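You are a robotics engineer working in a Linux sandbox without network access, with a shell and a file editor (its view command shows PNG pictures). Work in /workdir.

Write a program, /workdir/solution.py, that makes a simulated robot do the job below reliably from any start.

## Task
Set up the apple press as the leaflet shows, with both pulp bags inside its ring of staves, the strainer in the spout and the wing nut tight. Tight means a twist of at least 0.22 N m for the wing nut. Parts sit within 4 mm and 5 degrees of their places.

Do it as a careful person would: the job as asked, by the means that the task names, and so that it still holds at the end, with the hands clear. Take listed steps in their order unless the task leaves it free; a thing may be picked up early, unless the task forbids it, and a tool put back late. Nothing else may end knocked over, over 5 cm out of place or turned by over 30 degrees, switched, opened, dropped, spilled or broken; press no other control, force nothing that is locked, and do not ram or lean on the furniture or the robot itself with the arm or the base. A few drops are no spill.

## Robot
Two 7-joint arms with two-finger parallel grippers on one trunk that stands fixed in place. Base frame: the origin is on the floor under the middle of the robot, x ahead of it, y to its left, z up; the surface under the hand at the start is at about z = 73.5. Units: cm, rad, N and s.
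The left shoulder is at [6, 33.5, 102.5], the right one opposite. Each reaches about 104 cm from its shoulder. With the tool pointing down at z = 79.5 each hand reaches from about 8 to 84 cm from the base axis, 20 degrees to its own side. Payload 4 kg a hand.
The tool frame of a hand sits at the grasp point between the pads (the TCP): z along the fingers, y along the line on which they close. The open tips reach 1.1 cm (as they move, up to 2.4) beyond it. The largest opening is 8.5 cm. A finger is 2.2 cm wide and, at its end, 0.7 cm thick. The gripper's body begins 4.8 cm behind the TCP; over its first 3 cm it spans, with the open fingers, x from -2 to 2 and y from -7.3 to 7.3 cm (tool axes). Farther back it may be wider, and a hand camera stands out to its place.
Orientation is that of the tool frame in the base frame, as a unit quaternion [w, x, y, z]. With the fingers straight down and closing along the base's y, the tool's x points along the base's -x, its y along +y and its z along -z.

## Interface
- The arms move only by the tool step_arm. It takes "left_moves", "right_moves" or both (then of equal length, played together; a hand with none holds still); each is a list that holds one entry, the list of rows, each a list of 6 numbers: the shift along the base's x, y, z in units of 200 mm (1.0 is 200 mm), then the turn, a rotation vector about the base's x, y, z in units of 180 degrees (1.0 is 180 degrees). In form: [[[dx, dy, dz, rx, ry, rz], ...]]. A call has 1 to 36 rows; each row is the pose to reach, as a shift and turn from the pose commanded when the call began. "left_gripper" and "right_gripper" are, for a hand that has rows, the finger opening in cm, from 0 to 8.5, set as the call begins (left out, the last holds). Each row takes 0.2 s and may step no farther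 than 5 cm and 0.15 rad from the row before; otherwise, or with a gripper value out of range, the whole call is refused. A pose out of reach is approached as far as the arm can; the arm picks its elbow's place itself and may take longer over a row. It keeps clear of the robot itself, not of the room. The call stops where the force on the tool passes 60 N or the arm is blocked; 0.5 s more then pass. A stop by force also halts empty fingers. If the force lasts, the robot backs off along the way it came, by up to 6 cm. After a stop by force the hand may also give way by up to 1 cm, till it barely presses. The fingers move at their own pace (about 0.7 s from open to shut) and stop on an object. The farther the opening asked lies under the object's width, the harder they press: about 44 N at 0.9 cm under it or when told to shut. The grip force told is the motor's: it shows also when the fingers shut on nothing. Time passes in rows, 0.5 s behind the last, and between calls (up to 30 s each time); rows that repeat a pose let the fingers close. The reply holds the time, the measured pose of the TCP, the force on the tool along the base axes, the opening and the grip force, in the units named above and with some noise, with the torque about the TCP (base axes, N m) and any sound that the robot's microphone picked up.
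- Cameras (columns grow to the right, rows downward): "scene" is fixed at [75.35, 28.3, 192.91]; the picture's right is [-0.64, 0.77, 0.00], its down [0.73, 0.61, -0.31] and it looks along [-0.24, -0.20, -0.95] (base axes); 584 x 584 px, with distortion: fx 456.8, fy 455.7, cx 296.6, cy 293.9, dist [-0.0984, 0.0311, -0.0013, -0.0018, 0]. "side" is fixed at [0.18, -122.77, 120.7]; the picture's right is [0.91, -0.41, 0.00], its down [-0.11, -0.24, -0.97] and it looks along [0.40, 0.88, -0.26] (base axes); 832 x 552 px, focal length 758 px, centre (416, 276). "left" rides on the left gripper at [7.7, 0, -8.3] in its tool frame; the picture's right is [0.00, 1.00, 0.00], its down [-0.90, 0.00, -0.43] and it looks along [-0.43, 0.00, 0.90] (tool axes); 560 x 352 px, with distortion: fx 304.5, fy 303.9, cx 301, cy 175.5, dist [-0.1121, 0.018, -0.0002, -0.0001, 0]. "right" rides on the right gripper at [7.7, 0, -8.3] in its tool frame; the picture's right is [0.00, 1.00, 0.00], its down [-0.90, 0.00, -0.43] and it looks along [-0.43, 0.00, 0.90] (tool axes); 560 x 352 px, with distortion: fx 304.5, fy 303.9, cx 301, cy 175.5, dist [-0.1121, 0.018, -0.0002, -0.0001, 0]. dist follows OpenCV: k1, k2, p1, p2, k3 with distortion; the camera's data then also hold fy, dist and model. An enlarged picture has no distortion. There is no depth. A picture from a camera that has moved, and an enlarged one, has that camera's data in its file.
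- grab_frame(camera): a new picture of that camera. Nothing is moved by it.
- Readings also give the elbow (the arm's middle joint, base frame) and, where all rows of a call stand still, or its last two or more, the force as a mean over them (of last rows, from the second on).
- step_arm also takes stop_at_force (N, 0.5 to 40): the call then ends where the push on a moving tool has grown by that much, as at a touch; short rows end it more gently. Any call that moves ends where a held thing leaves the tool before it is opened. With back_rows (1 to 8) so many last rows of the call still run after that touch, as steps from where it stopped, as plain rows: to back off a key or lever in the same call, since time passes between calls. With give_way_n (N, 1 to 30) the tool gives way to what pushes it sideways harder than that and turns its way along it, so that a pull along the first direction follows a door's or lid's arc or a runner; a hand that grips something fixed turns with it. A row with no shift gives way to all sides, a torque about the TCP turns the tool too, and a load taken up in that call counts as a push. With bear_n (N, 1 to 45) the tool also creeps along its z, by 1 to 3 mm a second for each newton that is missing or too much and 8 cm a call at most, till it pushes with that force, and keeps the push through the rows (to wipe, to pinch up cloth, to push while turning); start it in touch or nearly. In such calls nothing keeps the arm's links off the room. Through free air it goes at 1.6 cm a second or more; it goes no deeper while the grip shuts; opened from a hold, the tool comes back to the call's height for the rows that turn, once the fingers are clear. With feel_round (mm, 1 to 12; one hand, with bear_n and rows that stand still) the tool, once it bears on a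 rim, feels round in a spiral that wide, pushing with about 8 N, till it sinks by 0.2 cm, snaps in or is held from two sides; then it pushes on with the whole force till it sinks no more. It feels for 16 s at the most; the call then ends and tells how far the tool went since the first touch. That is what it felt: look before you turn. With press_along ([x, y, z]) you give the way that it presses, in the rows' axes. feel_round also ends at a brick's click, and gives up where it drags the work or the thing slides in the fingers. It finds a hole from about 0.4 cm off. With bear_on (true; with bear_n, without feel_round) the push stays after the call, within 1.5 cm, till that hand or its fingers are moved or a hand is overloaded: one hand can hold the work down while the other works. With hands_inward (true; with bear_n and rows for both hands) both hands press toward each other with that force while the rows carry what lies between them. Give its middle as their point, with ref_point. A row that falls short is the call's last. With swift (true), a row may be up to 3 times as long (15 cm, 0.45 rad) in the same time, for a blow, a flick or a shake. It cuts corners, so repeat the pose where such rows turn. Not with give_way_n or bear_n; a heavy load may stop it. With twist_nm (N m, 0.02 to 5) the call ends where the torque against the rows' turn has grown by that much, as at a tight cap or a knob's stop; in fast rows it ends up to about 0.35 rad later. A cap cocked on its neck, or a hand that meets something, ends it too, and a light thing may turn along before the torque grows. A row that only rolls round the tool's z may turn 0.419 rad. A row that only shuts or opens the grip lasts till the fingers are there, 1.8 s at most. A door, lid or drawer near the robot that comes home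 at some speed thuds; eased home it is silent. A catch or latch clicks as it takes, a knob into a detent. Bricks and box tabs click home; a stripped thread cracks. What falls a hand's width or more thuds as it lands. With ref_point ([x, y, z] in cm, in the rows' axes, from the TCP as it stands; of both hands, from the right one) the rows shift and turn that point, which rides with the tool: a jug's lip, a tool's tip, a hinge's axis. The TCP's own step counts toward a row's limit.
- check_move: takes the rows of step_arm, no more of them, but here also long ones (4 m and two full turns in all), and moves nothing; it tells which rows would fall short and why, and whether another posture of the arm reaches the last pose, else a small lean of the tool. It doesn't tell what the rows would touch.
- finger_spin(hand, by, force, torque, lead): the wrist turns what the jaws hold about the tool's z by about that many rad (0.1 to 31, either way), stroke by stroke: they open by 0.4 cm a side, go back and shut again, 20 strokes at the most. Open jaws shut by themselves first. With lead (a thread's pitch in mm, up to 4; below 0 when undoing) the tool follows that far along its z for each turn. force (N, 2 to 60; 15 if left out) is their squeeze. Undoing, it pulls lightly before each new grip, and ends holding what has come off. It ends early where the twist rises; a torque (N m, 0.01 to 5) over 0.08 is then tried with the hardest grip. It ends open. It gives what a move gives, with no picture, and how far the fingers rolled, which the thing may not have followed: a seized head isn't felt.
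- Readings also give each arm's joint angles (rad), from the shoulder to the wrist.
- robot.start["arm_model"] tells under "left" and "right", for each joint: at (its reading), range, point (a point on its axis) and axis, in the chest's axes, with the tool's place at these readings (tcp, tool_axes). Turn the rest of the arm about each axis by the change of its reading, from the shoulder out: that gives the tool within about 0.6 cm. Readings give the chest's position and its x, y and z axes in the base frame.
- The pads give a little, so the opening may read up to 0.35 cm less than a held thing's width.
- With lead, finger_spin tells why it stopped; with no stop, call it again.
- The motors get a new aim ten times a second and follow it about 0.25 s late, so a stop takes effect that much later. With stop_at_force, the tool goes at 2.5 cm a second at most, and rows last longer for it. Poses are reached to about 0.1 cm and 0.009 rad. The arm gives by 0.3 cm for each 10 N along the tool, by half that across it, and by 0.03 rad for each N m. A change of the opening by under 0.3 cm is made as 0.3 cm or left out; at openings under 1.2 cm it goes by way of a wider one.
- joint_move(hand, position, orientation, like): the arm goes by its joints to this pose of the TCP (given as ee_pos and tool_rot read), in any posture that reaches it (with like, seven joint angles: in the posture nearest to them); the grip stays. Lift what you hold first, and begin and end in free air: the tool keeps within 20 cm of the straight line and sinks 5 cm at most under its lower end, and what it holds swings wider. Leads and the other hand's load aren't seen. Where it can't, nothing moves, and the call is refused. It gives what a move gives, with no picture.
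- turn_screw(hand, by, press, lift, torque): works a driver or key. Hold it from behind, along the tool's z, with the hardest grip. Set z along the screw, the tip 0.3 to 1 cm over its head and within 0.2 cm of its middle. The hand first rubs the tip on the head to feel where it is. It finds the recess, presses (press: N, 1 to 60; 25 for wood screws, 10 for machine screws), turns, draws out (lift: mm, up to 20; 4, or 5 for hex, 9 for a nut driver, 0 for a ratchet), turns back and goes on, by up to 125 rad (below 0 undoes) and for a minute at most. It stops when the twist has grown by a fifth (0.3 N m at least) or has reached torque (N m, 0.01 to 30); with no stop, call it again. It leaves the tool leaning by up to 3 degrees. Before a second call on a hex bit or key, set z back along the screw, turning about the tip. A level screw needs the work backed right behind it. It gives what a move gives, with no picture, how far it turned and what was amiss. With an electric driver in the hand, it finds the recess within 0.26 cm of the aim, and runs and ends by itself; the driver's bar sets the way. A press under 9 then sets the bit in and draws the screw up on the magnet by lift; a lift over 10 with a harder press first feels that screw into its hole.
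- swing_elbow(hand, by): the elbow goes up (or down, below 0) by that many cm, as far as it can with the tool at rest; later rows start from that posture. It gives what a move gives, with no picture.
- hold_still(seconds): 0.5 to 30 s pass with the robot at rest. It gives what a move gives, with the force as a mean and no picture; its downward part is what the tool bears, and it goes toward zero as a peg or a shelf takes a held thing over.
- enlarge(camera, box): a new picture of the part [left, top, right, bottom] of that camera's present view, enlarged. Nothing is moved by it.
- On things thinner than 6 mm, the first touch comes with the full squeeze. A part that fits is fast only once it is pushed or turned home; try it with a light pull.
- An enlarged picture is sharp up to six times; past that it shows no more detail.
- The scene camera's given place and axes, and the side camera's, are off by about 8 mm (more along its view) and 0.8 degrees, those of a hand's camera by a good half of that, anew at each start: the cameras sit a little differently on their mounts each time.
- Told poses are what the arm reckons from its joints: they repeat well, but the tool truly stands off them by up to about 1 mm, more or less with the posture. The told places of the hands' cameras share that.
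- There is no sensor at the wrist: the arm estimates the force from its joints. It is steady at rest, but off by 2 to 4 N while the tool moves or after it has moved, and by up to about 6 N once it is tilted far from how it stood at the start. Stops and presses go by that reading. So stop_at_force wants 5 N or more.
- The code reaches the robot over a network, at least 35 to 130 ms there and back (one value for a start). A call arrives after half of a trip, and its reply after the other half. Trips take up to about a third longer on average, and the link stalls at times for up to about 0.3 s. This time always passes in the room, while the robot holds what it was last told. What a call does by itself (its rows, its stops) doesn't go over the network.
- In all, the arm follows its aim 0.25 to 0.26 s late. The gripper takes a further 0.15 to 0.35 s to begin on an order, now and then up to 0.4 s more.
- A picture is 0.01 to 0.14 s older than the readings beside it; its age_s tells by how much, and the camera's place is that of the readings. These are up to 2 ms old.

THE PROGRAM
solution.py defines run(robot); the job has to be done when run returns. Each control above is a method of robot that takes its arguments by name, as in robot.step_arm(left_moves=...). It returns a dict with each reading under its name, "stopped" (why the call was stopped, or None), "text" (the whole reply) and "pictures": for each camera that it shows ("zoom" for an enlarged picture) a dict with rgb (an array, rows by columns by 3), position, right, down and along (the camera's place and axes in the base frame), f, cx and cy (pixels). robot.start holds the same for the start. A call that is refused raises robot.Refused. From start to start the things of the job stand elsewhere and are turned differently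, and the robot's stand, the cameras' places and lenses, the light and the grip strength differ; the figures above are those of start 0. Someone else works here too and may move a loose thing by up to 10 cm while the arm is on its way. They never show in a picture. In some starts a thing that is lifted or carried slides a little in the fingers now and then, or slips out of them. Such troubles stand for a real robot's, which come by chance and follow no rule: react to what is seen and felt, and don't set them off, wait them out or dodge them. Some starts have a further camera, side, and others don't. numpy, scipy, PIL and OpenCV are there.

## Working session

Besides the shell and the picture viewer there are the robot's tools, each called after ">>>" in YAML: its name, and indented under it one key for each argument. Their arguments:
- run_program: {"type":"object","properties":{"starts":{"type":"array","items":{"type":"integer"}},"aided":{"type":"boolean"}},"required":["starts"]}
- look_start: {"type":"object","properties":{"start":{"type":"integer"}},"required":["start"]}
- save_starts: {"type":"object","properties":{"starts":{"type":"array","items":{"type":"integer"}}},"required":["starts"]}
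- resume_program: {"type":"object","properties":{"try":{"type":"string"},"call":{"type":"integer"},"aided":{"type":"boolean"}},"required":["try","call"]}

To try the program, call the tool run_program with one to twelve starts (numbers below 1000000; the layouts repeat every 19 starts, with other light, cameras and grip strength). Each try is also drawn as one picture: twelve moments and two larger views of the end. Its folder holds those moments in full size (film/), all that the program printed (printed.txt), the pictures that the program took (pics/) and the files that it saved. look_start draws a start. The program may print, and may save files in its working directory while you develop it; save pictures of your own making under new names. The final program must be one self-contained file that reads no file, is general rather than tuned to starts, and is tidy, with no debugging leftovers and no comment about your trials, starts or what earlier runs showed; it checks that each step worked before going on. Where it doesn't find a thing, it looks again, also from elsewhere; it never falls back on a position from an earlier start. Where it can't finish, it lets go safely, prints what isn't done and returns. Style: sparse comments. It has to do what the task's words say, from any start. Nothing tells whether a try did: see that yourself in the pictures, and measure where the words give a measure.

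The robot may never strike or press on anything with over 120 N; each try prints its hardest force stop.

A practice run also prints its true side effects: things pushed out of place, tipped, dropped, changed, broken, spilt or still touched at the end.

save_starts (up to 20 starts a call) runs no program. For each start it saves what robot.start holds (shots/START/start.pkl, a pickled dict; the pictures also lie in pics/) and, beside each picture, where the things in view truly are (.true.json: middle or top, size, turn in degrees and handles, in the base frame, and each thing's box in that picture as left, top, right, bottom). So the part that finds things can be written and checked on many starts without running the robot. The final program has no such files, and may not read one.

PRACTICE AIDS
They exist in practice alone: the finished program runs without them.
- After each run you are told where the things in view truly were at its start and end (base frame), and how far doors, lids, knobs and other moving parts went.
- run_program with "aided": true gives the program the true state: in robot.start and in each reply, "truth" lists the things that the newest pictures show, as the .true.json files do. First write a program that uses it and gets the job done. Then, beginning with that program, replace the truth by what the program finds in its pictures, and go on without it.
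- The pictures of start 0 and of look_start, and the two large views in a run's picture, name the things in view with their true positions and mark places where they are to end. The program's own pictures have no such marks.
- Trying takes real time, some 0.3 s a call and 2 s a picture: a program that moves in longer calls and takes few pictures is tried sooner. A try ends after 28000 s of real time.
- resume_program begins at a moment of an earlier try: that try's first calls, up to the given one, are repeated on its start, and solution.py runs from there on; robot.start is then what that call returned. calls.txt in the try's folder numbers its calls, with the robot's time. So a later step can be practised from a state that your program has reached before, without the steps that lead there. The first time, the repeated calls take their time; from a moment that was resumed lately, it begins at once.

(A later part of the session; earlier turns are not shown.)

>>> resume_program:
  try: "026_start70"
  call: 373

```text
start 70: the program ran to its end; ended at 1164 s after 80 calls; force stops 0; side effects: none; picture: runs/029_start70/film.png
truly, at the start (base frame, cm): apple press pan middle [64.4, 13.7, 83.4], turned -92.0 degrees; beech stave middle [59.3, 34.9, 79.6], turned 11.0 degrees; beech stave middle [64.6, 35.9, 79.6], turned 11.0 degrees; beech stave middle [69.9, 37.0, 79.6], turned 11.0 degrees; beech stave middle [60.3, 29.8, 79.6], turned 11.0 degrees; beech stave middle [65.6, 30.8, 79.6], turned 11.0 degrees; beech stave middle [70.9, 31.9, 79.6], turned 11.0 degrees; beech stave middle [60.7, -3.1, 79.6], turned -18.0 degrees; beech stave middle [65.8, -4.8, 79.6], turned -18.0 degrees; beech stave middle [71.0, -6.5, 79.6],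 turned -18.0 degrees; beech stave middle [59.1, -8.1, 79.6], turned -18.0 degrees; beech stave middle [64.2, -9.8, 79.6], turned -18.0 degrees; beech stave middle [69.4, -11.4, 79.6], turned -18.0 degrees; apple pulp bag middle [44.6, 45.7, 76.5], turned -31.0 degrees; apple pulp bag middle [45.7, 58.8, 76.5], turned -105.0 degrees; spout strainer middle [43.2, 30.6, 75.8], turned -116.0 degrees
truly, at the end (base frame, cm): apple press pan middle [64.4, 13.7, 83.4], turned -92.0 degrees; beech stave middle [67.4, 19.3, 84.0], turned -17.0 degrees; beech stave middle [70.0, 17.7, 84.0], turned -47.0 degrees; beech stave middle [71.4, 15.0, 84.0], turned -77.0 degrees; beech stave middle [63.8, 7.9, 84.0], turned -17.0 degrees; beech stave middle [66.9, 7.8, 84.0], turned -167.0 degrees; beech stave middle [69.6, 9.3, 84.0], turned 43.0 degrees; beech stave middle [61.6, 18.0, 84.0], turned 43.0 degrees; beech stave middle [64.3, 19.4, 84.0], turned 13.0 degrees; beech stave middle [71.3, 11.9, 84.0], turned 73.0 degrees; beech stave middle [59.9, 15.4, 84.0], turned -107.0 degrees; beech stave middle [59.7, 12.3, 84.0], turned -77.0 degrees; beech stave middle [61.2, 9.6, 84.0], turned -48.0 degrees; apple pulp bag middle [65.6, 16.5, 81.5], turned 86.0 degrees; apple pulp bag middle [65.5, 10.8, 81.5], turned -89.0 degrees; spout strainer middle [53.6, 14.1, 80.4], turned 88.0 degrees
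[397] Trouble: the hoop has been moved
[451] 16 of 16
```

>>> resume_program:
  try: "026_start71"
  call: 307

```text
start 71: the program ran to its end; ended at 1071 s after 105 calls; force stops 0; side effects: none; picture: runs/030_start71/film.png
truly, at the start (base frame, cm): apple press pan middle [49.6, 13.1, 83.4], turned -97.0 degrees; beech stave middle [43.7, 35.7, 79.6], turned 4.0 degrees; beech stave middle [49.1, 36.1, 79.6], turned 4.0 degrees; beech stave middle [54.5, 36.4, 79.6], turned 4.0 degrees; beech stave middle [44.1, 30.5, 79.6], turned 4.0 degrees; beech stave middle [49.5, 30.9, 79.6], turned 4.0 degrees; beech stave middle [54.9, 31.2, 79.6], turned 4.0 degrees; beech stave middle [45.1, -2.9, 79.6], turned 0.0 degrees; beech stave middle [50.5, -2.9, 79.6], turned 0.0 degrees; beech stave middle [55.9, -2.9, 79.6], turned 0.0 degrees; beech stave middle [45.1, -8.1, 79.6], turned 0.0 degrees; beech stave middle [50.5, -8.1, 79.6], turned 0.0 degrees; beech stave middle [55.9, -8.1, 79.6], turned 0.0 degrees; apple pulp bag middle [33.8, 48.4, 76.5], turned -33.0 degrees; apple pulp bag middle [49.6, 47.5, 76.5], turned 75.0 degrees; spout strainer middle [33.0, 34.5, 75.8], turned -93.0 degrees
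truly, at the end (base frame, cm): apple press pan middle [49.6, 13.1, 83.4], turned -97.0 degrees; beech stave middle [43.7, 36.2, 79.6], turned 3.0 degrees; beech stave middle [44.9, 12.2, 84.0], turned 98.0 degrees; beech stave middle [53.1, 18.5, 84.0], turned -22.0 degrees; beech stave middle [44.1, 30.6, 79.6], turned 3.0 degrees; beech stave middle [50.0, 18.9, 84.0], turned 8.0 degrees; beech stave middle [48.5, 7.4, 84.0], turned -22.0 degrees; beech stave middle [55.6, 16.6, 84.0], turned -52.0 degrees; beech stave middle [56.7, 13.7, 84.0], turned -83.0 degrees; beech stave middle [56.3, 10.7, 84.0], turned -112.0 degrees; beech stave middle [46.0, 9.3, 84.0], turned -52.0 degrees; beech stave middle [51.6, 7.0, 84.0], turned -172.0 degrees; beech stave middle [54.5, 8.2, 84.0], turned -142.0 degrees; apple pulp bag middle [51.2, 15.8, 81.5], turned 80.0 degrees; apple pulp bag middle [50.4, 10.2, 81.5], turned -96.0 degrees; spout strainer middle [38.9, 14.5, 80.4], turned -97.0 degrees
[410] 13 of 13
```

>>> resume_program:
  try: "026_start74"
  call: 549

```text
start 74: the program ran to its end; ended at 1744 s after 99 calls; force stops 0; side effects: none; picture: runs/031_start74/film.png
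truly, at the start (base frame, cm): apple press pan middle [60.6, 16.2, 83.4], turned 89.0 degrees; beech stave middle [54.4, 40.6, 79.6], turned -7.0 degrees; beech stave middle [59.8, 39.9, 79.6], turned -7.0 degrees; beech stave middle [65.2, 39.2, 79.6], turned -7.0 degrees; beech stave middle [53.8, 35.4, 79.6], turned -7.0 degrees; beech stave middle [59.2, 34.8, 79.6], turned -7.0 degrees; beech stave middle [64.5, 34.1, 79.6], turned -7.0 degrees; beech stave middle [52.1, -6.0, 79.6], turned 15.0 degrees; beech stave middle [57.3, -4.6, 79.6], turned 15.0 degrees; beech stave middle [62.5, -3.2, 79.6], turned 15.0 degrees; beech stave middle [53.5, -11.0, 79.6], turned 15.0 degrees; beech stave middle [58.7, -9.6, 79.6], turned 15.0 degrees; beech stave middle [63.9, -8.2, 79.6], turned 15.0 degrees; apple pulp bag middle [49.7, 49.3, 76.5], turned 107.0 degrees; apple pulp bag middle [45.9, 63.4, 76.5], turned 63.0 degrees; spout strainer middle [42.5, 32.1, 75.8], turned -93.0 degrees
truly, at the end (base frame, cm): apple press pan middle [60.6, 16.2, 83.4], turned 89.0 degrees; beech stave middle [57.8, 10.5, 84.0], turned -16.0 degrees; beech stave middle [60.9, 10.5, 84.0], turned -166.0 degrees; beech stave middle [65.2, 14.6, 84.0], turned -106.0 degrees; beech stave middle [61.1, 22.0, 84.0], turned -16.0 degrees; beech stave middle [63.8, 20.4, 84.0], turned -46.0 degrees; beech stave middle [65.3, 17.7, 84.0], turned 104.0 degrees; beech stave middle [55.3, 20.6, 84.0], turned -136.0 degrees; beech stave middle [58.0, 22.1, 84.0], turned -166.0 degrees; beech stave middle [63.6, 12.0, 84.0], turned 43.0 degrees; beech stave middle [53.7, 18.0, 84.0], turned -106.0 degrees; beech stave middle [53.6, 14.9, 84.0], turned -76.0 degrees; beech stave middle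 [55.1, 12.1, 84.0], turned -46.0 degrees; apple pulp bag middle [59.7, 19.1, 81.5], turned 87.0 degrees; apple pulp bag middle [59.4, 13.4, 81.5], turned -91.0 degrees; spout strainer middle [71.4, 16.0, 80.4], turned -91.0 degrees
[646] 20 of 20
```

>>> resume_program:
  try: "026_start72"
  call: 1057

```text
start 72: the program ran to its end; ended at 3401 s after 24 calls; force stops 0; side effects: none; picture: runs/032_start72/film.png
truly, at the start (base frame, cm): apple press pan middle [63.2, 16.6, 83.4], turned -96.0 degrees; beech stave middle [54.5, 38.5, 79.6], turned -1.0 degrees; beech stave middle [59.9, 38.4, 79.6], turned -1.0 degrees; beech stave middle [65.3, 38.3, 79.6], turned -1.0 degrees; beech stave middle [54.4, 33.3, 79.6], turned -1.0 degrees; beech stave middle [59.8, 33.2, 79.6], turned -1.0 degrees; beech stave middle [65.2, 33.1, 79.6], turned -1.0 degrees; beech stave middle [50.0, -6.4, 79.6], turned 31.0 degrees; beech stave middle [54.6, -3.7, 79.6], turned 31.0 degrees; beech stave middle [59.3, -0.9, 79.6], turned 31.0 degrees; beech stave middle [52.6, -10.9, 79.6], turned 31.0 degrees; beech stave middle [57.3, -8.2, 79.6], turned 31.0 degrees; beech stave middle [61.9, -5.4, 79.6], turned 31.0 degrees; apple pulp bag middle [46.5, 51.9, 76.5], turned -156.0 degrees; apple pulp bag middle [55.0, 62.2, 76.5], turned -180.0 degrees; spout strainer middle [43.5, 38.8, 75.8], turned -79.0 degrees
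truly, at the end (base frame, cm): apple press pan middle [63.2, 16.6, 83.4], turned -96.0 degrees; beech stave middle [58.8, 18.7, 84.0], turned -111.0 degrees; beech stave middle [63.5, 22.5, 84.0], turned 9.0 degrees; beech stave middle [69.1, 20.3, 84.0], turned 129.0 degrees; beech stave middle [60.5, -4.9, 76.5], turned 124.0 degrees; beech stave middle [59.7, 12.8, 84.0], turned -51.0 degrees; beech stave middle [65.3, 10.6, 84.0], turned -171.0 degrees; beech stave middle [58.5, 15.6, 84.0], turned -81.0 degrees; beech stave middle [62.2, 10.9, 84.0], turned 159.0 degrees; beech stave middle [68.1, 11.9, 84.0], turned 39.0 degrees; beech stave middle [60.6, 21.2, 84.0], turned 39.0 degrees; beech stave middle [66.6, 22.1, 84.0], turned 158.0 degrees; beech stave middle [70.3, 17.4, 84.0], turned -81.0 degrees; apple pulp bag middle [64.9, 19.3, 81.5], turned 82.0 degrees; apple pulp bag middle [64.3, 13.7, 81.5], turned -94.0 degrees; spout strainer middle [52.5, 17.9, 80.4], turned -96.0 degrees
[1081] FAILED Hopeless('there is no way to bring the wing nut to its place')
```

```bash
cd /workdir; ls; wc -l src/*.py; cat build.sh; cat w/e11.py; cat w/brief2.sh; ls runs | tail -5
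```

```text
build.sh
pics
runs
shots
solution.py
src
src_v1
src_v2
src_v3
src_v4
start0
w
  139 src/00_head.py
  166 src/10_arm.py
  261 src/20_parts.py
  294 src/30_vision.py
  127 src/35_hunt.py
  113 src/40_motion.py
  140 src/45_grasps.py
  186 src/50_scene.py
  407 src/60_job.py
 1833 total
#!/bin/bash
# build.sh            -> final solution;  build.sh w/x.py -> debug build with that driver
cd /workdir
if [ -z "$1" ]; then cat src/*.py > solution.py; else cat src/*.py w/dbg.py "$1" > solution.py; fi
python -c "import ast;ast.parse(open('/workdir/solution.py').read())"
def run(robot): guarded(lambda: finish(Job(Tap(robot))))
#!/bin/bash
# only the parts of the log round troubles
grep -E "PLAN|PRINT|DROP|LOCATED|TRUTH|FAILED" /workdir/runs/$1*/log.txt | grep -v "Trouble.*dropped" | awk '/PLAN/{ if(p||/table.*->.*(table|air|rack|tray)|air/){print} if(/-> pan/&&p==1)p=0; next} {print; p=1}' | sed -e "/DROP/s/(\([^y]*\)y.*/\1/" -e 's/pull \[0. 0.\] //; s/ slack 0$//; s/PRINT Trouble: the /!/; s/PLAN //; s/pulp bag/bag/; s/wing nut/nut/; s/ cost / c/; s/\([0-9]\.[0-9]\)[0-9]*/\1/g; s/\(LOCATED [a-z]* \)([^t]*\(t[0-9.]*\))/\1\2/; s/TRUTH.*err/err/; s/([^t)]*t\([0-9]*\)[^)]*)/\1/g' | awk '/ err /{printf " err %s",$NF; next} /DROP/{printf "\n%s",$0; next} {printf " | %s",$0}' | cut -c1-${2:-600}; echo
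028_start77
029_start70
030_start71
031_start74
032_start72
```

```bash
cd /workdir; cat src/00_head.py src/10_arm.py src/20_parts.py
```

```text
"""Sets up the apple press: strainer, bags, staves, hoop, plate, block, washer, wing nut."""
import collections
import contextlib
import copy
import functools
import itertools

import cv2
import numpy as np
from scipy.spatial import ConvexHull
from scipy.spatial.transform import Rotation

PI = np.pi
rad = np.radians
inv = np.linalg.inv
UP = np.array([0.0, 0.0, 1.0])
TABLE = 73.5


class Trouble(Exception):
    """A step did not work out; the job may try it again."""


class Hopeless(Exception):
    """The job cannot be finished."""


class Astray(Trouble):
    """A thing is not where it was taken to be."""

    def __init__(self, thing, how):
        super().__init__("the %s %s" % (thing.shape.name, how))
        self.thing = thing


# ---------------------------------------------------------------- geometry (cm, rad; poses are 4 x 4)

def rot_z(a):
    c, s = np.cos(a), np.sin(a)
    return np.array([[c, -s, 0], [s, c, 0], [0, 0, 1.0]])


def rot_y(a):
    c, s = np.cos(a), np.sin(a)
    return np.array([[c, 0, s], [0, 1.0, 0], [-s, 0, c]])


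def rot_v(v):
    return cv2.Rodrigues(np.array(v, float))[0]


def log_r(R):
    return Rotation.from_matrix(R).as_rotvec()


def wrap(a, period=2 * PI):
    return (a + period / 2) % period - period / 2


def norm(v):
    return float(np.linalg.norm(v))


def unit(v):
    return v / norm(v)


def pose(p=(0, 0, 0), R=np.eye(3)):
    T = np.eye(4)
    T[:3, :3], T[:3, 3] = R, p
    return T


def flat(x=0.0, y=0.0, z=0.0, yaw=0.0):
    return pose((x, y, z), rot_z(yaw))


def pos(T):
    return T[:3, 3]


def yaw_of(T):
    return np.arctan2(T[1, 0], T[0, 0])


def tilt_of(T):
    return np.arccos(np.clip(T[2, 2], -1, 1))


def apply(T, points):
    return np.asarray(points, float) @ T[:3, :3].T + T[:3, 3]


def shifted(T, shift):
    return pose(pos(T) + shift, T[:3, :3])


def raised(T, height):
    return shifted(T, height * UP)


def turned(T, turn, point):
    """T turned by a rotation vector about a point."""
    R = rot_v(turn)
    return pose(point + R @ (pos(T) - point), R @ T[:3, :3])


def twisted(T, twist, point):
    return shifted(turned(T, twist[3:], point), twist[:3])


def difference(A, B):
    """Shift and rotation vector that lead from A to B."""
    return pos(B) - pos(A), log_r(B[:3, :3] @ A[:3, :3].T)


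def blend(A, B, t):
    shift, turn = difference(A, B)
    return pose(pos(A) + t * shift, rot_v(t * turn) @ A[:3, :3])


def between(stations, step, turn_step):
    """Poses in short steps from the first station through the others."""
    poses = []
    for A, B in zip(stations, stations[1:]):
        shift, turn = difference(A, B)
        n = int(max(norm(shift) / step, norm(turn) / turn_step)) + 1
        poses += [blend(A, B, k / n) for k in range(1, n + 1)]
    return poses


def grid(centre, half, step):
    half = np.broadcast_to(half, 2)
    return np.array(list(itertools.product(*[c + np.arange(-h, h + 1e-6, step) for c, h in zip(centre[:2], half)])))


def hand_rot(yaw, pitch=0.0):
    """Fingers down, camera behind the heading yaw; pitch swings the fingers under the camera."""
    return rot_z(yaw) @ rot_y(pitch) @ np.diag([-1.0, 1.0, -1.0])


# ---------------------------------------------------------------- arms

CAMERA_PITCH = np.arcsin(0.43)
MOUNT = pose((7.7, 0.0, -8.3), rot_y(-CAMERA_PITCH) @ rot_z(PI / 2))
WIDE = 8.5


def reach(gap):
    """How far the finger tips stand beyond the TCP at this opening."""
    return 2.42 - 5.7 * (1 - np.sqrt(1 - ((gap / 2 - 0.6) / 5.7) ** 2))


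def floats(values):
    return [float(v) for v in values]


class Arm:
    def __init__(self, robot, side):
        self.robot, self.side = robot, side
        self.sign = 1.0 if side == "left" else -1.0
        self.mirror = np.diag([1.0, self.sign, 1.0])
        model = robot.start["arm_model"][side]
        points = np.array(model["point"])
        self.shoulder = points[1] + robot.start["chest position"]
        self.upper, self.fore = norm(points[3] - points[1]), norm(points[5] - points[3])
        self.hand = norm(points[5] - model["tcp"])
        self.low, self.high = np.array(model["range"]).T
        self.lens = robot.start["pictures"][side]
        self.cam_error, self.calibrated = np.eye(4), False
        self.held, self.held_gap = None, 0.0
        self.read(robot.start)

    def read(self, reply, aim=None):
        s = self.side
        w, x, y, z = reply[s + "_tool_rot"]
        self.T = pose(reply[s + "_ee_pos"], Rotation.from_quat([x, y, z, w]).as_matrix())
        self.q = np.array(reply[s + "_joint angles"], float)
        self.torque = np.array(reply[s + "_torque"], float)
        self.gap = float(np.clip(reply[s + "_finger_gap"], 0, WIDE))
        self.stopped = reply["stopped"]
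        self.aim = aim if aim is not None and not self.stopped and norm(pos(aim) - pos(self.T)) < 0.3 else self.T
        if self.held and self.gap < self.held_gap - min(0.8, 0.6 * self.held_gap):
            raise Astray(self.let_go(), "slipped out of the fingers")

    @property
    def body(self):
        return Thing(hand_shape(round(self.gap, 1)), self.T)

    def let_go(self):
        thing, self.held = self.held, None
        thing.put(thing.T)
        return thing

    def expect(self, T):
        if norm(pos(T) - pos(self.T)) > 1.5:
            raise Trouble("the %s arm was held up" % self.side)

    def forward(self, q):
        R = rot_z(-q[0]) @ rot_y(q[1])
        p = self.upper * R[:, 2]
        R = R @ rot_z(q[2]) @ rot_y(q[3])
        p = p + self.fore * R[:, 2]
        R = R @ rot_z(q[4]) @ rot_y(q[5]) @ rot_z(q[6] + PI)
        M = self.mirror
        return pose(self.shoulder + M @ (p + self.hand * R[:, 2]), M @ R @ M)

    def solve(self, T):
        """Joint angles with the elbow up and a cost that grows near the limits, or (None, inf)."""
        M, R = self.mirror, T[:3, :3]
        w = M @ (pos(T) - self.hand * R[:, 2] - self.shoulder)
        d, a, b = norm(w), self.upper, self.fore
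        if not 26.0 < d < a + b - 0.5:
            return None, np.inf
        u = w / d
        up = unit(UP - u[2] * u)
        aside = np.cross(up, u)
        along = (a * a - b * b + d * d) / (2 * d)
        best = None, np.inf
        for swivel in (0.3, 0.0, 0.6, -0.3, 0.9):
            e = along * u + np.sqrt(a * a - along ** 2) * (np.cos(swivel) * up + np.sin(swivel) * aside)
            q1, q2 = -np.arctan2(e[1], e[0]), np.arccos(e[2] / a)
            F = rot_z(-q1) @ rot_y(q2)
            f = F.T @ (w - e) / b
            q3, q4 = np.arctan2(f[1], f[0]), np.arccos(min(f[2], 1))
            W = (F @ rot_z(q3) @ rot_y(q4)).T @ M @ R @ M
            q5, q6 = np.arctan2(W[1, 2], W[0, 2]), np.arccos(min(W[2, 2], 1))
            q = np.array([q1, q2, q3, q4, q5, q6, wrap(np.arctan2(W[2, 1], -W[2, 0]) - PI)])
            room = np.minimum(q - self.low, self.high - q)
            if room.min() < 0.1:
                continue
            tight = np.maximum(0, 1 - np.append(room, (q2, q6, 0.8 * (q4 - 0.15))) / 0.45)
            cost = 3 * (tight ** 2).sum() + 0.5 * (swivel - 0.3) ** 2 + 0.3 * max(0, abs(q5) - 1.2) ** 2
            if cost < best[1]:
                best = q, cost
            if cost < 0.05:
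                break
        return best

    def arc(self, A, q0, B, q1):
        """The poses that the hand passes when the joints turn evenly."""
        errors = pos(A) - pos(self.forward(q0)), pos(B) - pos(self.forward(q1))
        for t in np.linspace(0, 1, int(abs(q1 - q0).max() / 0.09 + norm(pos(B) - pos(A)) / 5) + 2):
            yield shifted(self.forward(q0 + t * (q1 - q0)), (1 - t) * errors[0] + t * errors[1])

    def swing(self, goal, q):
        """Follows the arc in legs so nearly straight that the robot does not pick another way."""
        poses = list(self.arc(self.T, self.q, goal, q))[:-1] + [goal]
        joints, points = np.linspace(self.q, q, len(poses)), np.array([pos(T) for T in poses])
        bulge = np.linalg.norm((points - np.linspace(points[0], points[-1], len(poses))) * [1, 1, 2.5], axis=1).max()
        legs = np.array_split(np.arange(1, len(poses)), int(np.sqrt(bulge / 11)) + 1)
        while legs:
            leg = legs.pop(0)
            T = poses[leg[-1]]
            x, y, z, w = Rotation.from_matrix(T[:3, :3]).as_quat()
            try:
                self.read(self.robot.joint_move(hand=self.side, position=floats(pos(T)), orientation=floats((w, x, y, z)),
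                                                like=floats(joints[leg[-1]])), T)
            except self.robot.Refused:
                if len(leg) > 4:
                    legs[:0] = np.array_split(leg, 2)
                    continue
                self.move(*[poses[i] for i in leg], step=4)
            self.expect(T)

    def play(self, poses, grip=None, **options):
        """One call through these TCP poses."""
        steps = [difference(self.aim, T) for T in poses]
        options[self.side + "_moves"] = [[floats(np.r_[shift / 20, turn / PI]) for shift, turn in steps]]
        if grip is not None:
            options[self.side + "_gripper"] = float(np.clip(grip, 0, WIDE))
        self.read(self.robot.step_arm(**options), poses[-1])

    def move(self, *stations, step=2.5, **options):
        """Straight lines through these poses."""
        poses = between([self.aim, *stations], step, 0.1)
        while poses:
            self.play(poses[:35] + poses[:35][-1:], **options)
            poses = [] if self.stopped else poses[35:]

    def settle(self, T, tolerance=0.06):
        for _ in range(3):
            shift, turn = difference(self.T, T)
            if norm(shift * [1, 1, 0.5]) < tolerance and norm(turn) < 0.007:
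                return
            self.aim = blend(self.aim, self.T, 0.4)
            self.move(T)

    def jaws(self, opening):
        if abs(opening - self.gap) > 0.2:
            self.play([self.aim] * 2, grip=opening)

    def view(self, points=None):
        """A picture of the hand's camera, enlarged round the given points."""
        if points is None:
            picture = self.robot.grab_frame(camera=self.side)["pictures"][self.side]
        else:
            size = np.array(self.lens["rgb"].shape[1::-1], float)
            q = apply(inv(self.T @ MOUNT @ self.cam_error), points)
            uv = np.clip(q[:, :2] / np.maximum(q[:, 2:], 1) * self.lens["f"] + [self.lens["cx"], self.lens["cy"]], 0, size)
            half = size / 2 * np.clip(((np.ptp(uv, axis=0) + 8) / size).max(), 0.2, 1)
            middle = np.clip((uv.min(0) + uv.max(0)) / 2, half, size - half)
            picture = self.robot.enlarge(camera=self.side, box=floats(np.r_[middle - half, middle + half]))["pictures"]["zoom"]
        return View(picture, pos(self.T), self.gap, self.cam_error, 0.15 if self.calibrated else 0.6)


# ---------------------------------------------------------------- shapes of the parts

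def disc(r, n=48):
    a = np.arange(n) * 2 * PI / n
    return r * np.c_[np.cos(a), np.sin(a)]


def oblong(hx, hy, x=0.0, y=0.0):
    return np.array([[-hx, -hy], [hx, -hy], [hx, hy], [-hx, hy]]) + [x, y]


def stack(*layers):
    """Corners of a convex solid from (outline, height) layers."""
    return np.vstack([np.c_[xy, np.full(len(xy), z)] for xy, z in layers])


def prism(xy, z0, z1):
    return stack((xy, z0), (xy, z1))


def drum(r, z0, z1, bevel):
    return stack((disc(r - bevel), z0), (disc(r), z0 + bevel), (disc(r), z1 - bevel), (disc(r - bevel), z1))


def bar(hx, hy, height, bevel):
    end, side = oblong(hx - bevel, hy - bevel), oblong(hx, hy)
    return stack((end, 0), (side, bevel), (side, height - bevel), (end, height))


def along(points, spacing, closed=True, measure=None):
    """Evenly spaced points on a polyline, with its direction there."""
    points = np.asarray(points, float)
    measure = points if measure is None else measure
    if closed:
        points, measure = np.vstack([points, points[:1]]), np.vstack([measure, measure[:1]])
    s = np.r_[0, np.cumsum(np.linalg.norm(np.diff(measure, axis=0), axis=1))]
    n = int(np.clip(s[-1] / spacing, 2, 400))
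    at = (np.arange(n) + 0.5) * s[-1] / n
    i = np.searchsorted(s, at) - 1
    d = points[i + 1] - points[i]
    return points[i] + d * ((at - s[i]) / (s[i + 1] - s[i]))[:, None], d / np.linalg.norm(d, axis=1)[:, None]


def crease(xy, z, spacing, shade=0, closed=True):
    """An edge seen from above: point, direction and shade (1: brighter on its left, -1: darker)."""
    P, D = along(np.c_[xy, np.full(len(xy), z)], spacing, closed)
    return np.c_[P, D, np.full(len(P), shade)]


def border(xy, z0, z1, spacing, closed=True):
    """An upright wall round the left of a polyline: point, outward normal, foot and top."""
    P, D = along(xy, spacing, closed)
    return np.c_[P, D[:, 1], -D[:, 0], np.tile([z0, z1], (len(P), 1))]


def turn_creases(E, a):
    return np.c_[E[:, :3] @ rot_z(a).T, E[:, 3:6] @ rot_z(a).T, E[:, 6]]


def box(hx, hy, z0, z1, x=0.0, y=0.0):
    return [0, x, y, hx, hy, z0, z1]


def ring(r0, r1, z0, z1, x=0.0, y=0.0):
    return [1, x, y, r0 or -r1, r1, z0, z1]


def skin(block):
    kind, x, y, a, b, z0, z1 = block
    xy = disc(b, 4 * int(np.clip(1.5 * b, 2, 12))) if kind else np.vstack([oblong(a, b), along(oblong(a, b), 1.5)[0]])
    return stack(*[(xy + [x, y], z) for z in np.linspace(z0, z1, int((z1 - z0) / 2) + 2)])


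def spins(period):
    return [flat(yaw=a) for a in np.arange(0, 2 * PI - 0.01, period or rad(15))]


class Posture:
    """How a thing rests on the table: the borders and some inner points that show from above."""

    def __init__(self, borders, core=(), yaws=(0, 360), local=np.eye(4)):
        self.borders, self.core, self.local = np.vstack(borders), np.array(core, float), local
        self.yaws = rad(np.arange(*yaws, 10))


class Shape:
    """bulk is the room taken; solids (by their outlines) and creases on top and under it give the edges to fit."""

    def __init__(self, name, bulk, solids=(), creases=(), posture=None, colour="warm", period=2 * PI, reversible=False, under=()):
        self.name, self.solids, self.posture, self.colour = name, list(solids), posture, colour
        self.period, self.reversible = period, reversible
        self.bulk = np.array(bulk, float)
        self.creases, self.under = [np.vstack([np.zeros((0, 7)), *edges]) for edges in (creases, under)]
        self.cloud = np.vstack([skin(b) for b in self.bulk])
        self.low, self.high = self.cloud.min(0), self.cloud.max(0)
        self.middle = (self.low + self.high) / 2
        self.radius = np.linalg.norm(self.cloud - self.middle, axis=1).max()
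        self.flip = pose(self.high[2] * UP, np.diag([1.0, -1.0, -1.0]))

    def distance(self, P):
        """Signed distance of points in the shape's frame from its bulk."""
        kind, x, y, a, b, z0, z1 = self.bulk.T
        x, y, z = P[..., :1] - x, P[..., 1:2] - y, P[..., 2:]
        r = np.hypot(x, y)
        d = np.array([np.where(kind, a - r, abs(x) - a), np.where(kind, r - b, abs(y) - b), np.maximum(z0 - z, z - z1)])
        return (np.sqrt((np.maximum(d, 0) ** 2).sum(0)) + np.minimum(d.max(0), 0)).min(-1)

    def likes(self, T):
        """The poses in which the shape looks the same as at T."""
        return [P @ S for P in (T, T @ self.flip)[:1 + self.reversible] for S in spins(self.period)]

    def head_up(self, T):
        return T @ self.flip if self.reversible and T[2, 2] < 0 else T

    def foot(self, T):
        """The height of the lowest point over the table."""
        return apply(T, self.cloud)[:, 2].min() - TABLE


class Thing:
    """A shape at a pose; it moves along with its holder, in which it may fill a place."""

    def __init__(self, shape, local, holder=None, place=None):
        self.shape, self.local, self.holder, self.place = shape, local, holder, place

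    @property
    def T(self):
        return self.holder.T @ self.local if self.holder else self.local

    @property
    def middle(self):
        return apply(self.T, self.shape.middle)

    def put(self, T, holder=None, place=None):
        self.local, self.holder, self.place = inv(holder.T) @ T if holder else T, holder, place

    def move(self, T):
        self.put(T, self.holder, self.place)

    def surround(self, margin):
        return np.vstack([apply(self.T, self.shape.cloud) + [x, y, 0] for x, y in disc(margin, 4)])


def clearance(shape, T, things, enough):
    """The least distance between a shape and these things, if that is less than enough."""
    least = enough
    for thing in things:
        other, M = thing.shape, inv(T) @ thing.T
        if least < -1 or shape.distance(apply(M, other.middle)) > other.radius + least:
            continue
        for A, B, N in ((shape, other, M), (other, shape, inv(M))):
            P = apply(N, B.cloud)
            P = P[(abs(P - A.middle) < A.high - A.middle + least).all(1)]
            if len(P):
                least = min(least, A.distance(P).min())
    return least


@functools.lru_cache(None)
def hand_shape(gap):
    """Fingers, knuckles, body, wrist and camera in the tool frame."""
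    tip, g = reach(gap), gap / 2
    parts = [(1.1, g, g + 0.7, tip - 0.65, tip), (1.1, g, g + 1.33, tip - 4, tip - 0.65),
             (1.3, g, g + 3.1, tip - 5, tip - 4), (1.4, min(g, 1.2), g + 3.7, tip - 5.8, tip - 5),
             (1.4, min(g, 1.2), g + 4.3, -4.8, tip - 5.8)]
    fingers = [box(hx, (y1 - y0) / 2, z0, z1, 0, side * (y0 + y1) / 2) for hx, y0, y1, z0, z1 in parts for side in (1, -1)]
    return Shape("hand", fingers + [box(2.0, 5.8 + gap / 5.7, -7.8, -4.8), ring(0, 4.4, -25, -7.8), ring(0, 10, -37, -25),
                                    box(0.9, 1.8, -12, -7.8, -4.6), box(3.5, 1.8, -13.5, -7.4, 6.8), box(2.2, 4.8, -16.3, -13.5, 5.6)])


FLOOR, SOCKET_TOP, SPINDLE_TOP, RING_R, SLOT_X, BAG_X = 5.0, 7.2, 19.7, 6.0, 12.0, 2.8
SOCKET_ANGLES = rad(15 + 30 * np.arange(12))


def pan_creases():
    socket = np.vstack([crease(oblong(0.886, 1.385, RING_R), SOCKET_TOP, 0.55, 1),
                        crease(oblong(0.722, 1.221, RING_R), SOCKET_TOP, 0.55, -1)])
    out = [turn_creases(socket, a) for a in SOCKET_ANGLES]
    out += [crease(disc(10.6, 180)[6:-5], 6.88, 0.6, 0, False), crease(disc(10.09, 180)[6:-5], 6.88, 0.6, -1, False)]
    for s in (1, -1):
        out.append(crease([(10.7, 1.73 * s), (13.4, 1.73 * s)], 6.84, 0.25, 0, False))
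        out += [crease([(x, 0.93 * s), (x, 1.33 * s)], 6.88, 0.1, -shade * s, False)
                for x, shade in ((11.5, 1), (11.7, -1), (12.3, 1), (12.5, -1))]
    return out


def bag_outline(r, x):
    a = np.linspace(-1, 1, 25) * np.arccos(x / r)
    return r * np.c_[np.cos(a), np.sin(a)] - [BAG_X, 0]


def leaflet_border():
    rise = np.arange(1.0, 12, 1.5)
    sides = [np.c_[0.6 * rise, 21 * s + 0 * rise, 0 * rise, s + 0 * rise, rise, rise] for s in (1, -1)]
    return sides + [border([(0, 21), (0, -21)], 0.2, 0.2, 1.5, False)]


WING = np.array([(1.3, 0.47), (3.7, 1.13), (3.95, 1.39), (3.95, 2.77), (3.76, 3.12), (3.36, 3.3), (2.42, 3.3), (1.3, 2.07)])
LUG = np.array([(7.3, -0.68), (8.64, -0.68), (8.64, 0.68), (7.3, 0.68)])
BAG_LAYERS = [(4.35, 1.07, 0), (4.78, 0.77, 0.88), (4.88, 0.8, 2.2)]
RACK_HOLES = list(itertools.product((-5.4, 0, 5.4), (-2.6, 2.6)))
LYING = rot_v((-PI / 2, 0, 0))
ROUND, HALF_TURN, FACING = (0, 1), (0, 180), (-40, 41)

PAN = Shape("pan", [ring(0, 10.4, 4.3, FLOOR), ring(10.1, 10.6, FLOOR, 6.9), ring(5.1, 7.0, FLOOR, SOCKET_TOP),
                    box(1.7, 1.73, 4.5, 6.85, SLOT_X), ring(0, 0.6, FLOOR, SPINDLE_TOP), box(5.0, 0.6, FLOOR, 5.7)]
            + [ring(0, 1.3, 0, 4.3, x, y) for x, y in disc(-10, 3)], [], pan_creases(),
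            Posture([border(disc(10.5)[2:-1], 4.8, 6.9, 2.2, False),
                     border([(11.2, -1.73), (13.6, -1.73), (13.6, 1.73), (11.2, 1.73)], 4.8, 6.9, 0.8, False)], disc(9.8, 5), ROUND),
            "red")
SPINDLE = Shape("spindle", [ring(0, 0.6, 17, SPINDLE_TOP)], [drum(0.6, 17, SPINDLE_TOP, 0.09)],
                [crease(disc(0.51), SPINDLE_TOP, 0.08)], period=0)
RACK = Shape("rack", [box(7.8, 5.0, 0, 2.4)], [prism(oblong(7.8, 5.0), 0, 2.4)],
             [crease(oblong(1.18, 0.68, x, y), 2.4, 0.35, -1) for x, y in RACK_HOLES],
             Posture([border(oblong(7.8, 5.0), 0, 2.4, 1.2)], disc(3, 5), HALF_TURN), period=PI)
TRAY = Shape("tray", [box(5.0, 2.25, 0, 1.55)], [prism(oblong(5.0, 2.25), 0, 1.55)], [crease(oblong(1.37, 0.2, 2.5), 1.55, 0.15, -1)],
             Posture([border(oblong(5.0, 2.2), 0, 1.55, 0.8)], [(0, 1.2), (0, -1.2)], HALF_TURN), period=PI)
JUG = Shape("jug", [ring(0, 7.5, 0, 28)], [], [], Posture([border(disc(5.6), 0, 12, 1.2)], disc(3, 5), ROUND), period=0)
LEAFLET = Shape("leaflet", [box(9 - 1.2 * k, 21.5, 0, 4 * k + 3, 8.5 + 1.2 * k) for k in range(7)], [], [],
                Posture(leaflet_border(), [(1, y) for y in (-20, -7, 7, 20)], FACING), "paper")
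STRAINER = Shape("strainer", [box(1.3, 0.15, 0, 3.8)], [bar(1.3, 0.155, 3.8, 0.045)], [crease(oblong(1.255, 0.11), 3.8, 0.08)],
                 period=PI)
BAG = Shape("pulp bag", [box(0.9, 4.5, 0.7, 5.3, -1.1), box(0.75, 4.0, 0, 6, -1.0), box(1.6, 3.2, 0.7, 5.3, -0.4),
                         box(1.5, 2.2, 0, 6, -0.2), box(2.0, 1.8, 0.7, 5.3)],
            [stack(*[(bag_outline(r, x), h) for r, x, z in BAG_LAYERS for h in (z, 6 - z)])], [],
            Posture([border(bag_outline(4.75, 0.85), 0.5, 5.4, 0.7)], [(0, 0), (-0.8, 2), (-0.8, -2)]), reversible=True)
STAVE = Shape("stave", [box(1.1, 0.6, 0, 11)], [bar(1.1, 0.6, 11, 0.2)], [crease(oblong(0.9, 0.4), 11, 0.12)],
              period=PI, reversible=True)
LUGS = Shape("lugs", [box(0.8, 0.7, 0, 2.0, s * 7.85) for s in (1, -1)], [], [crease(s * LUG, 1.85, 0.1, 0, False) for s in (1, -1)])
HOOP = Shape("hoop", [ring(5.9, 7.15, 0, 1.9), *LUGS.bulk], [prism(s * LUG, 0.1, 1.93) for s in (1, -1)],
             [crease(disc(7.08, 120), 1.86, 0.4), crease(disc(5.89, 120), 1.86, 0.4)],
             Posture([border(disc(7.15), 0, 1.9, 2.0), border(disc(5.9)[::-1], 1.9, 0.3, 2.0)], (), ROUND), "dark", PI,
             under=[crease(disc(7.08, 120), 0.04, 0.4), crease(disc(5.89, 120), 1.7, 0.4)])
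PLATE = Shape("plate", [ring(0, 4.9, 0, 1.4), ring(0, 1.6, 0, 3.4)], [drum(4.9, 0, 1.4, 0.2), drum(1.6, 1.3, 3.4, 0.05)],
              [crease(disc(0.655), 3.4, 0.12, -1)], Posture([border(disc(4.9), 0, 1.3, 1.0)], disc(3, 5), ROUND), period=0)
BLOCK = Shape("block", [ring(0, 2.4, 0, 3.6)], [drum(2.4, 0, 3.6, 0.2)], [],
              Posture([border(disc(2.4), 0.1, 3.5, 0.6)], disc(1.6, 5), ROUND), period=0, reversible=True)
WASHER = Shape("washer", [ring(0, 1.6, 0, 0.4)], [drum(1.61, 0, 0.4, 0.05)],
               [crease(disc(0.735), 0.4, 0.08), crease(disc(1.56), 0.4, 0.15)], period=0, reversible=True)
NUT = Shape("wing nut", [ring(0, 1.39, 0, 2.13), box(3.98, 0.35, 0.8, 2.13), *[box(1.15, 0.35, 2, 3.3, x) for x in (-2.83, 2.83)]],
            [drum(1.39, 0, 2.13, 0.11)] + [np.array([(s * x, y, z) for x, z in WING for y in (-0.35, 0.35)]) for s in (1, -1)],
            [crease(disc(0.8), 2.13, 0.15)],
            Posture([border(np.vstack([[(1.3, 0)], WING, WING[::-1] * [-1, 1], [(-1.3, 0)]]) - [0, 1.5], 1.2, 1.7, 0.55)],
                    [(0, -0.5), (2.8, 0.6), (-2.8, 0.6)], local=pose((0, -1.5, 1.4), LYING)), "red", PI)

# A place's depth is the way from first touch to home; a part may be let go at the heights in slack.
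Place = collections.namedtuple("Place", "shape local depth push landmark slack", defaults=(13, None, (0,)))
ANYWHERE, ALOFT = Place(None, None, 1.4, 7), Place(None, None, 0)
PLACES = {
    PAN: [Place(STRAINER, flat(SLOT_X, 0, FLOOR, PI / 2), 1.9, 10, PAN, (0, 0.8)),
          *[Place(BAG, flat(0, s * (BAG_X + 0.05), FLOOR, s * PI / 2), 2.2, 13, PAN) for s in (1, -1)],
          *[Place(STAVE, flat(yaw=a) @ flat(RING_R, 0, FLOOR, PI / 2), 2.2, 13, PAN) for a in SOCKET_ANGLES],
          Place(HOOP, flat(z=14.4, yaw=PI / 2), 1.6),
          Place(PLATE, flat(z=11.0), 8.7),
          Place(BLOCK, flat(z=14.4), 5.3),
          Place(WASHER, flat(z=18.0), 1.7, 8, SPINDLE, (0.45,)),
          Place(NUT, flat(z=19.38), 0.5, 7, SPINDLE)],
    RACK: [Place(STAVE, flat(x, y, 0.6), 1.8, 10, RACK) for x, y in RACK_HOLES],
    TRAY: [Place(STRAINER, flat(2.5, 0, 0.4), 1.15, 8, TRAY), Place(WASHER, flat(-2.5, 0, 2.4), 0.8, 8, TRAY)],
}
```

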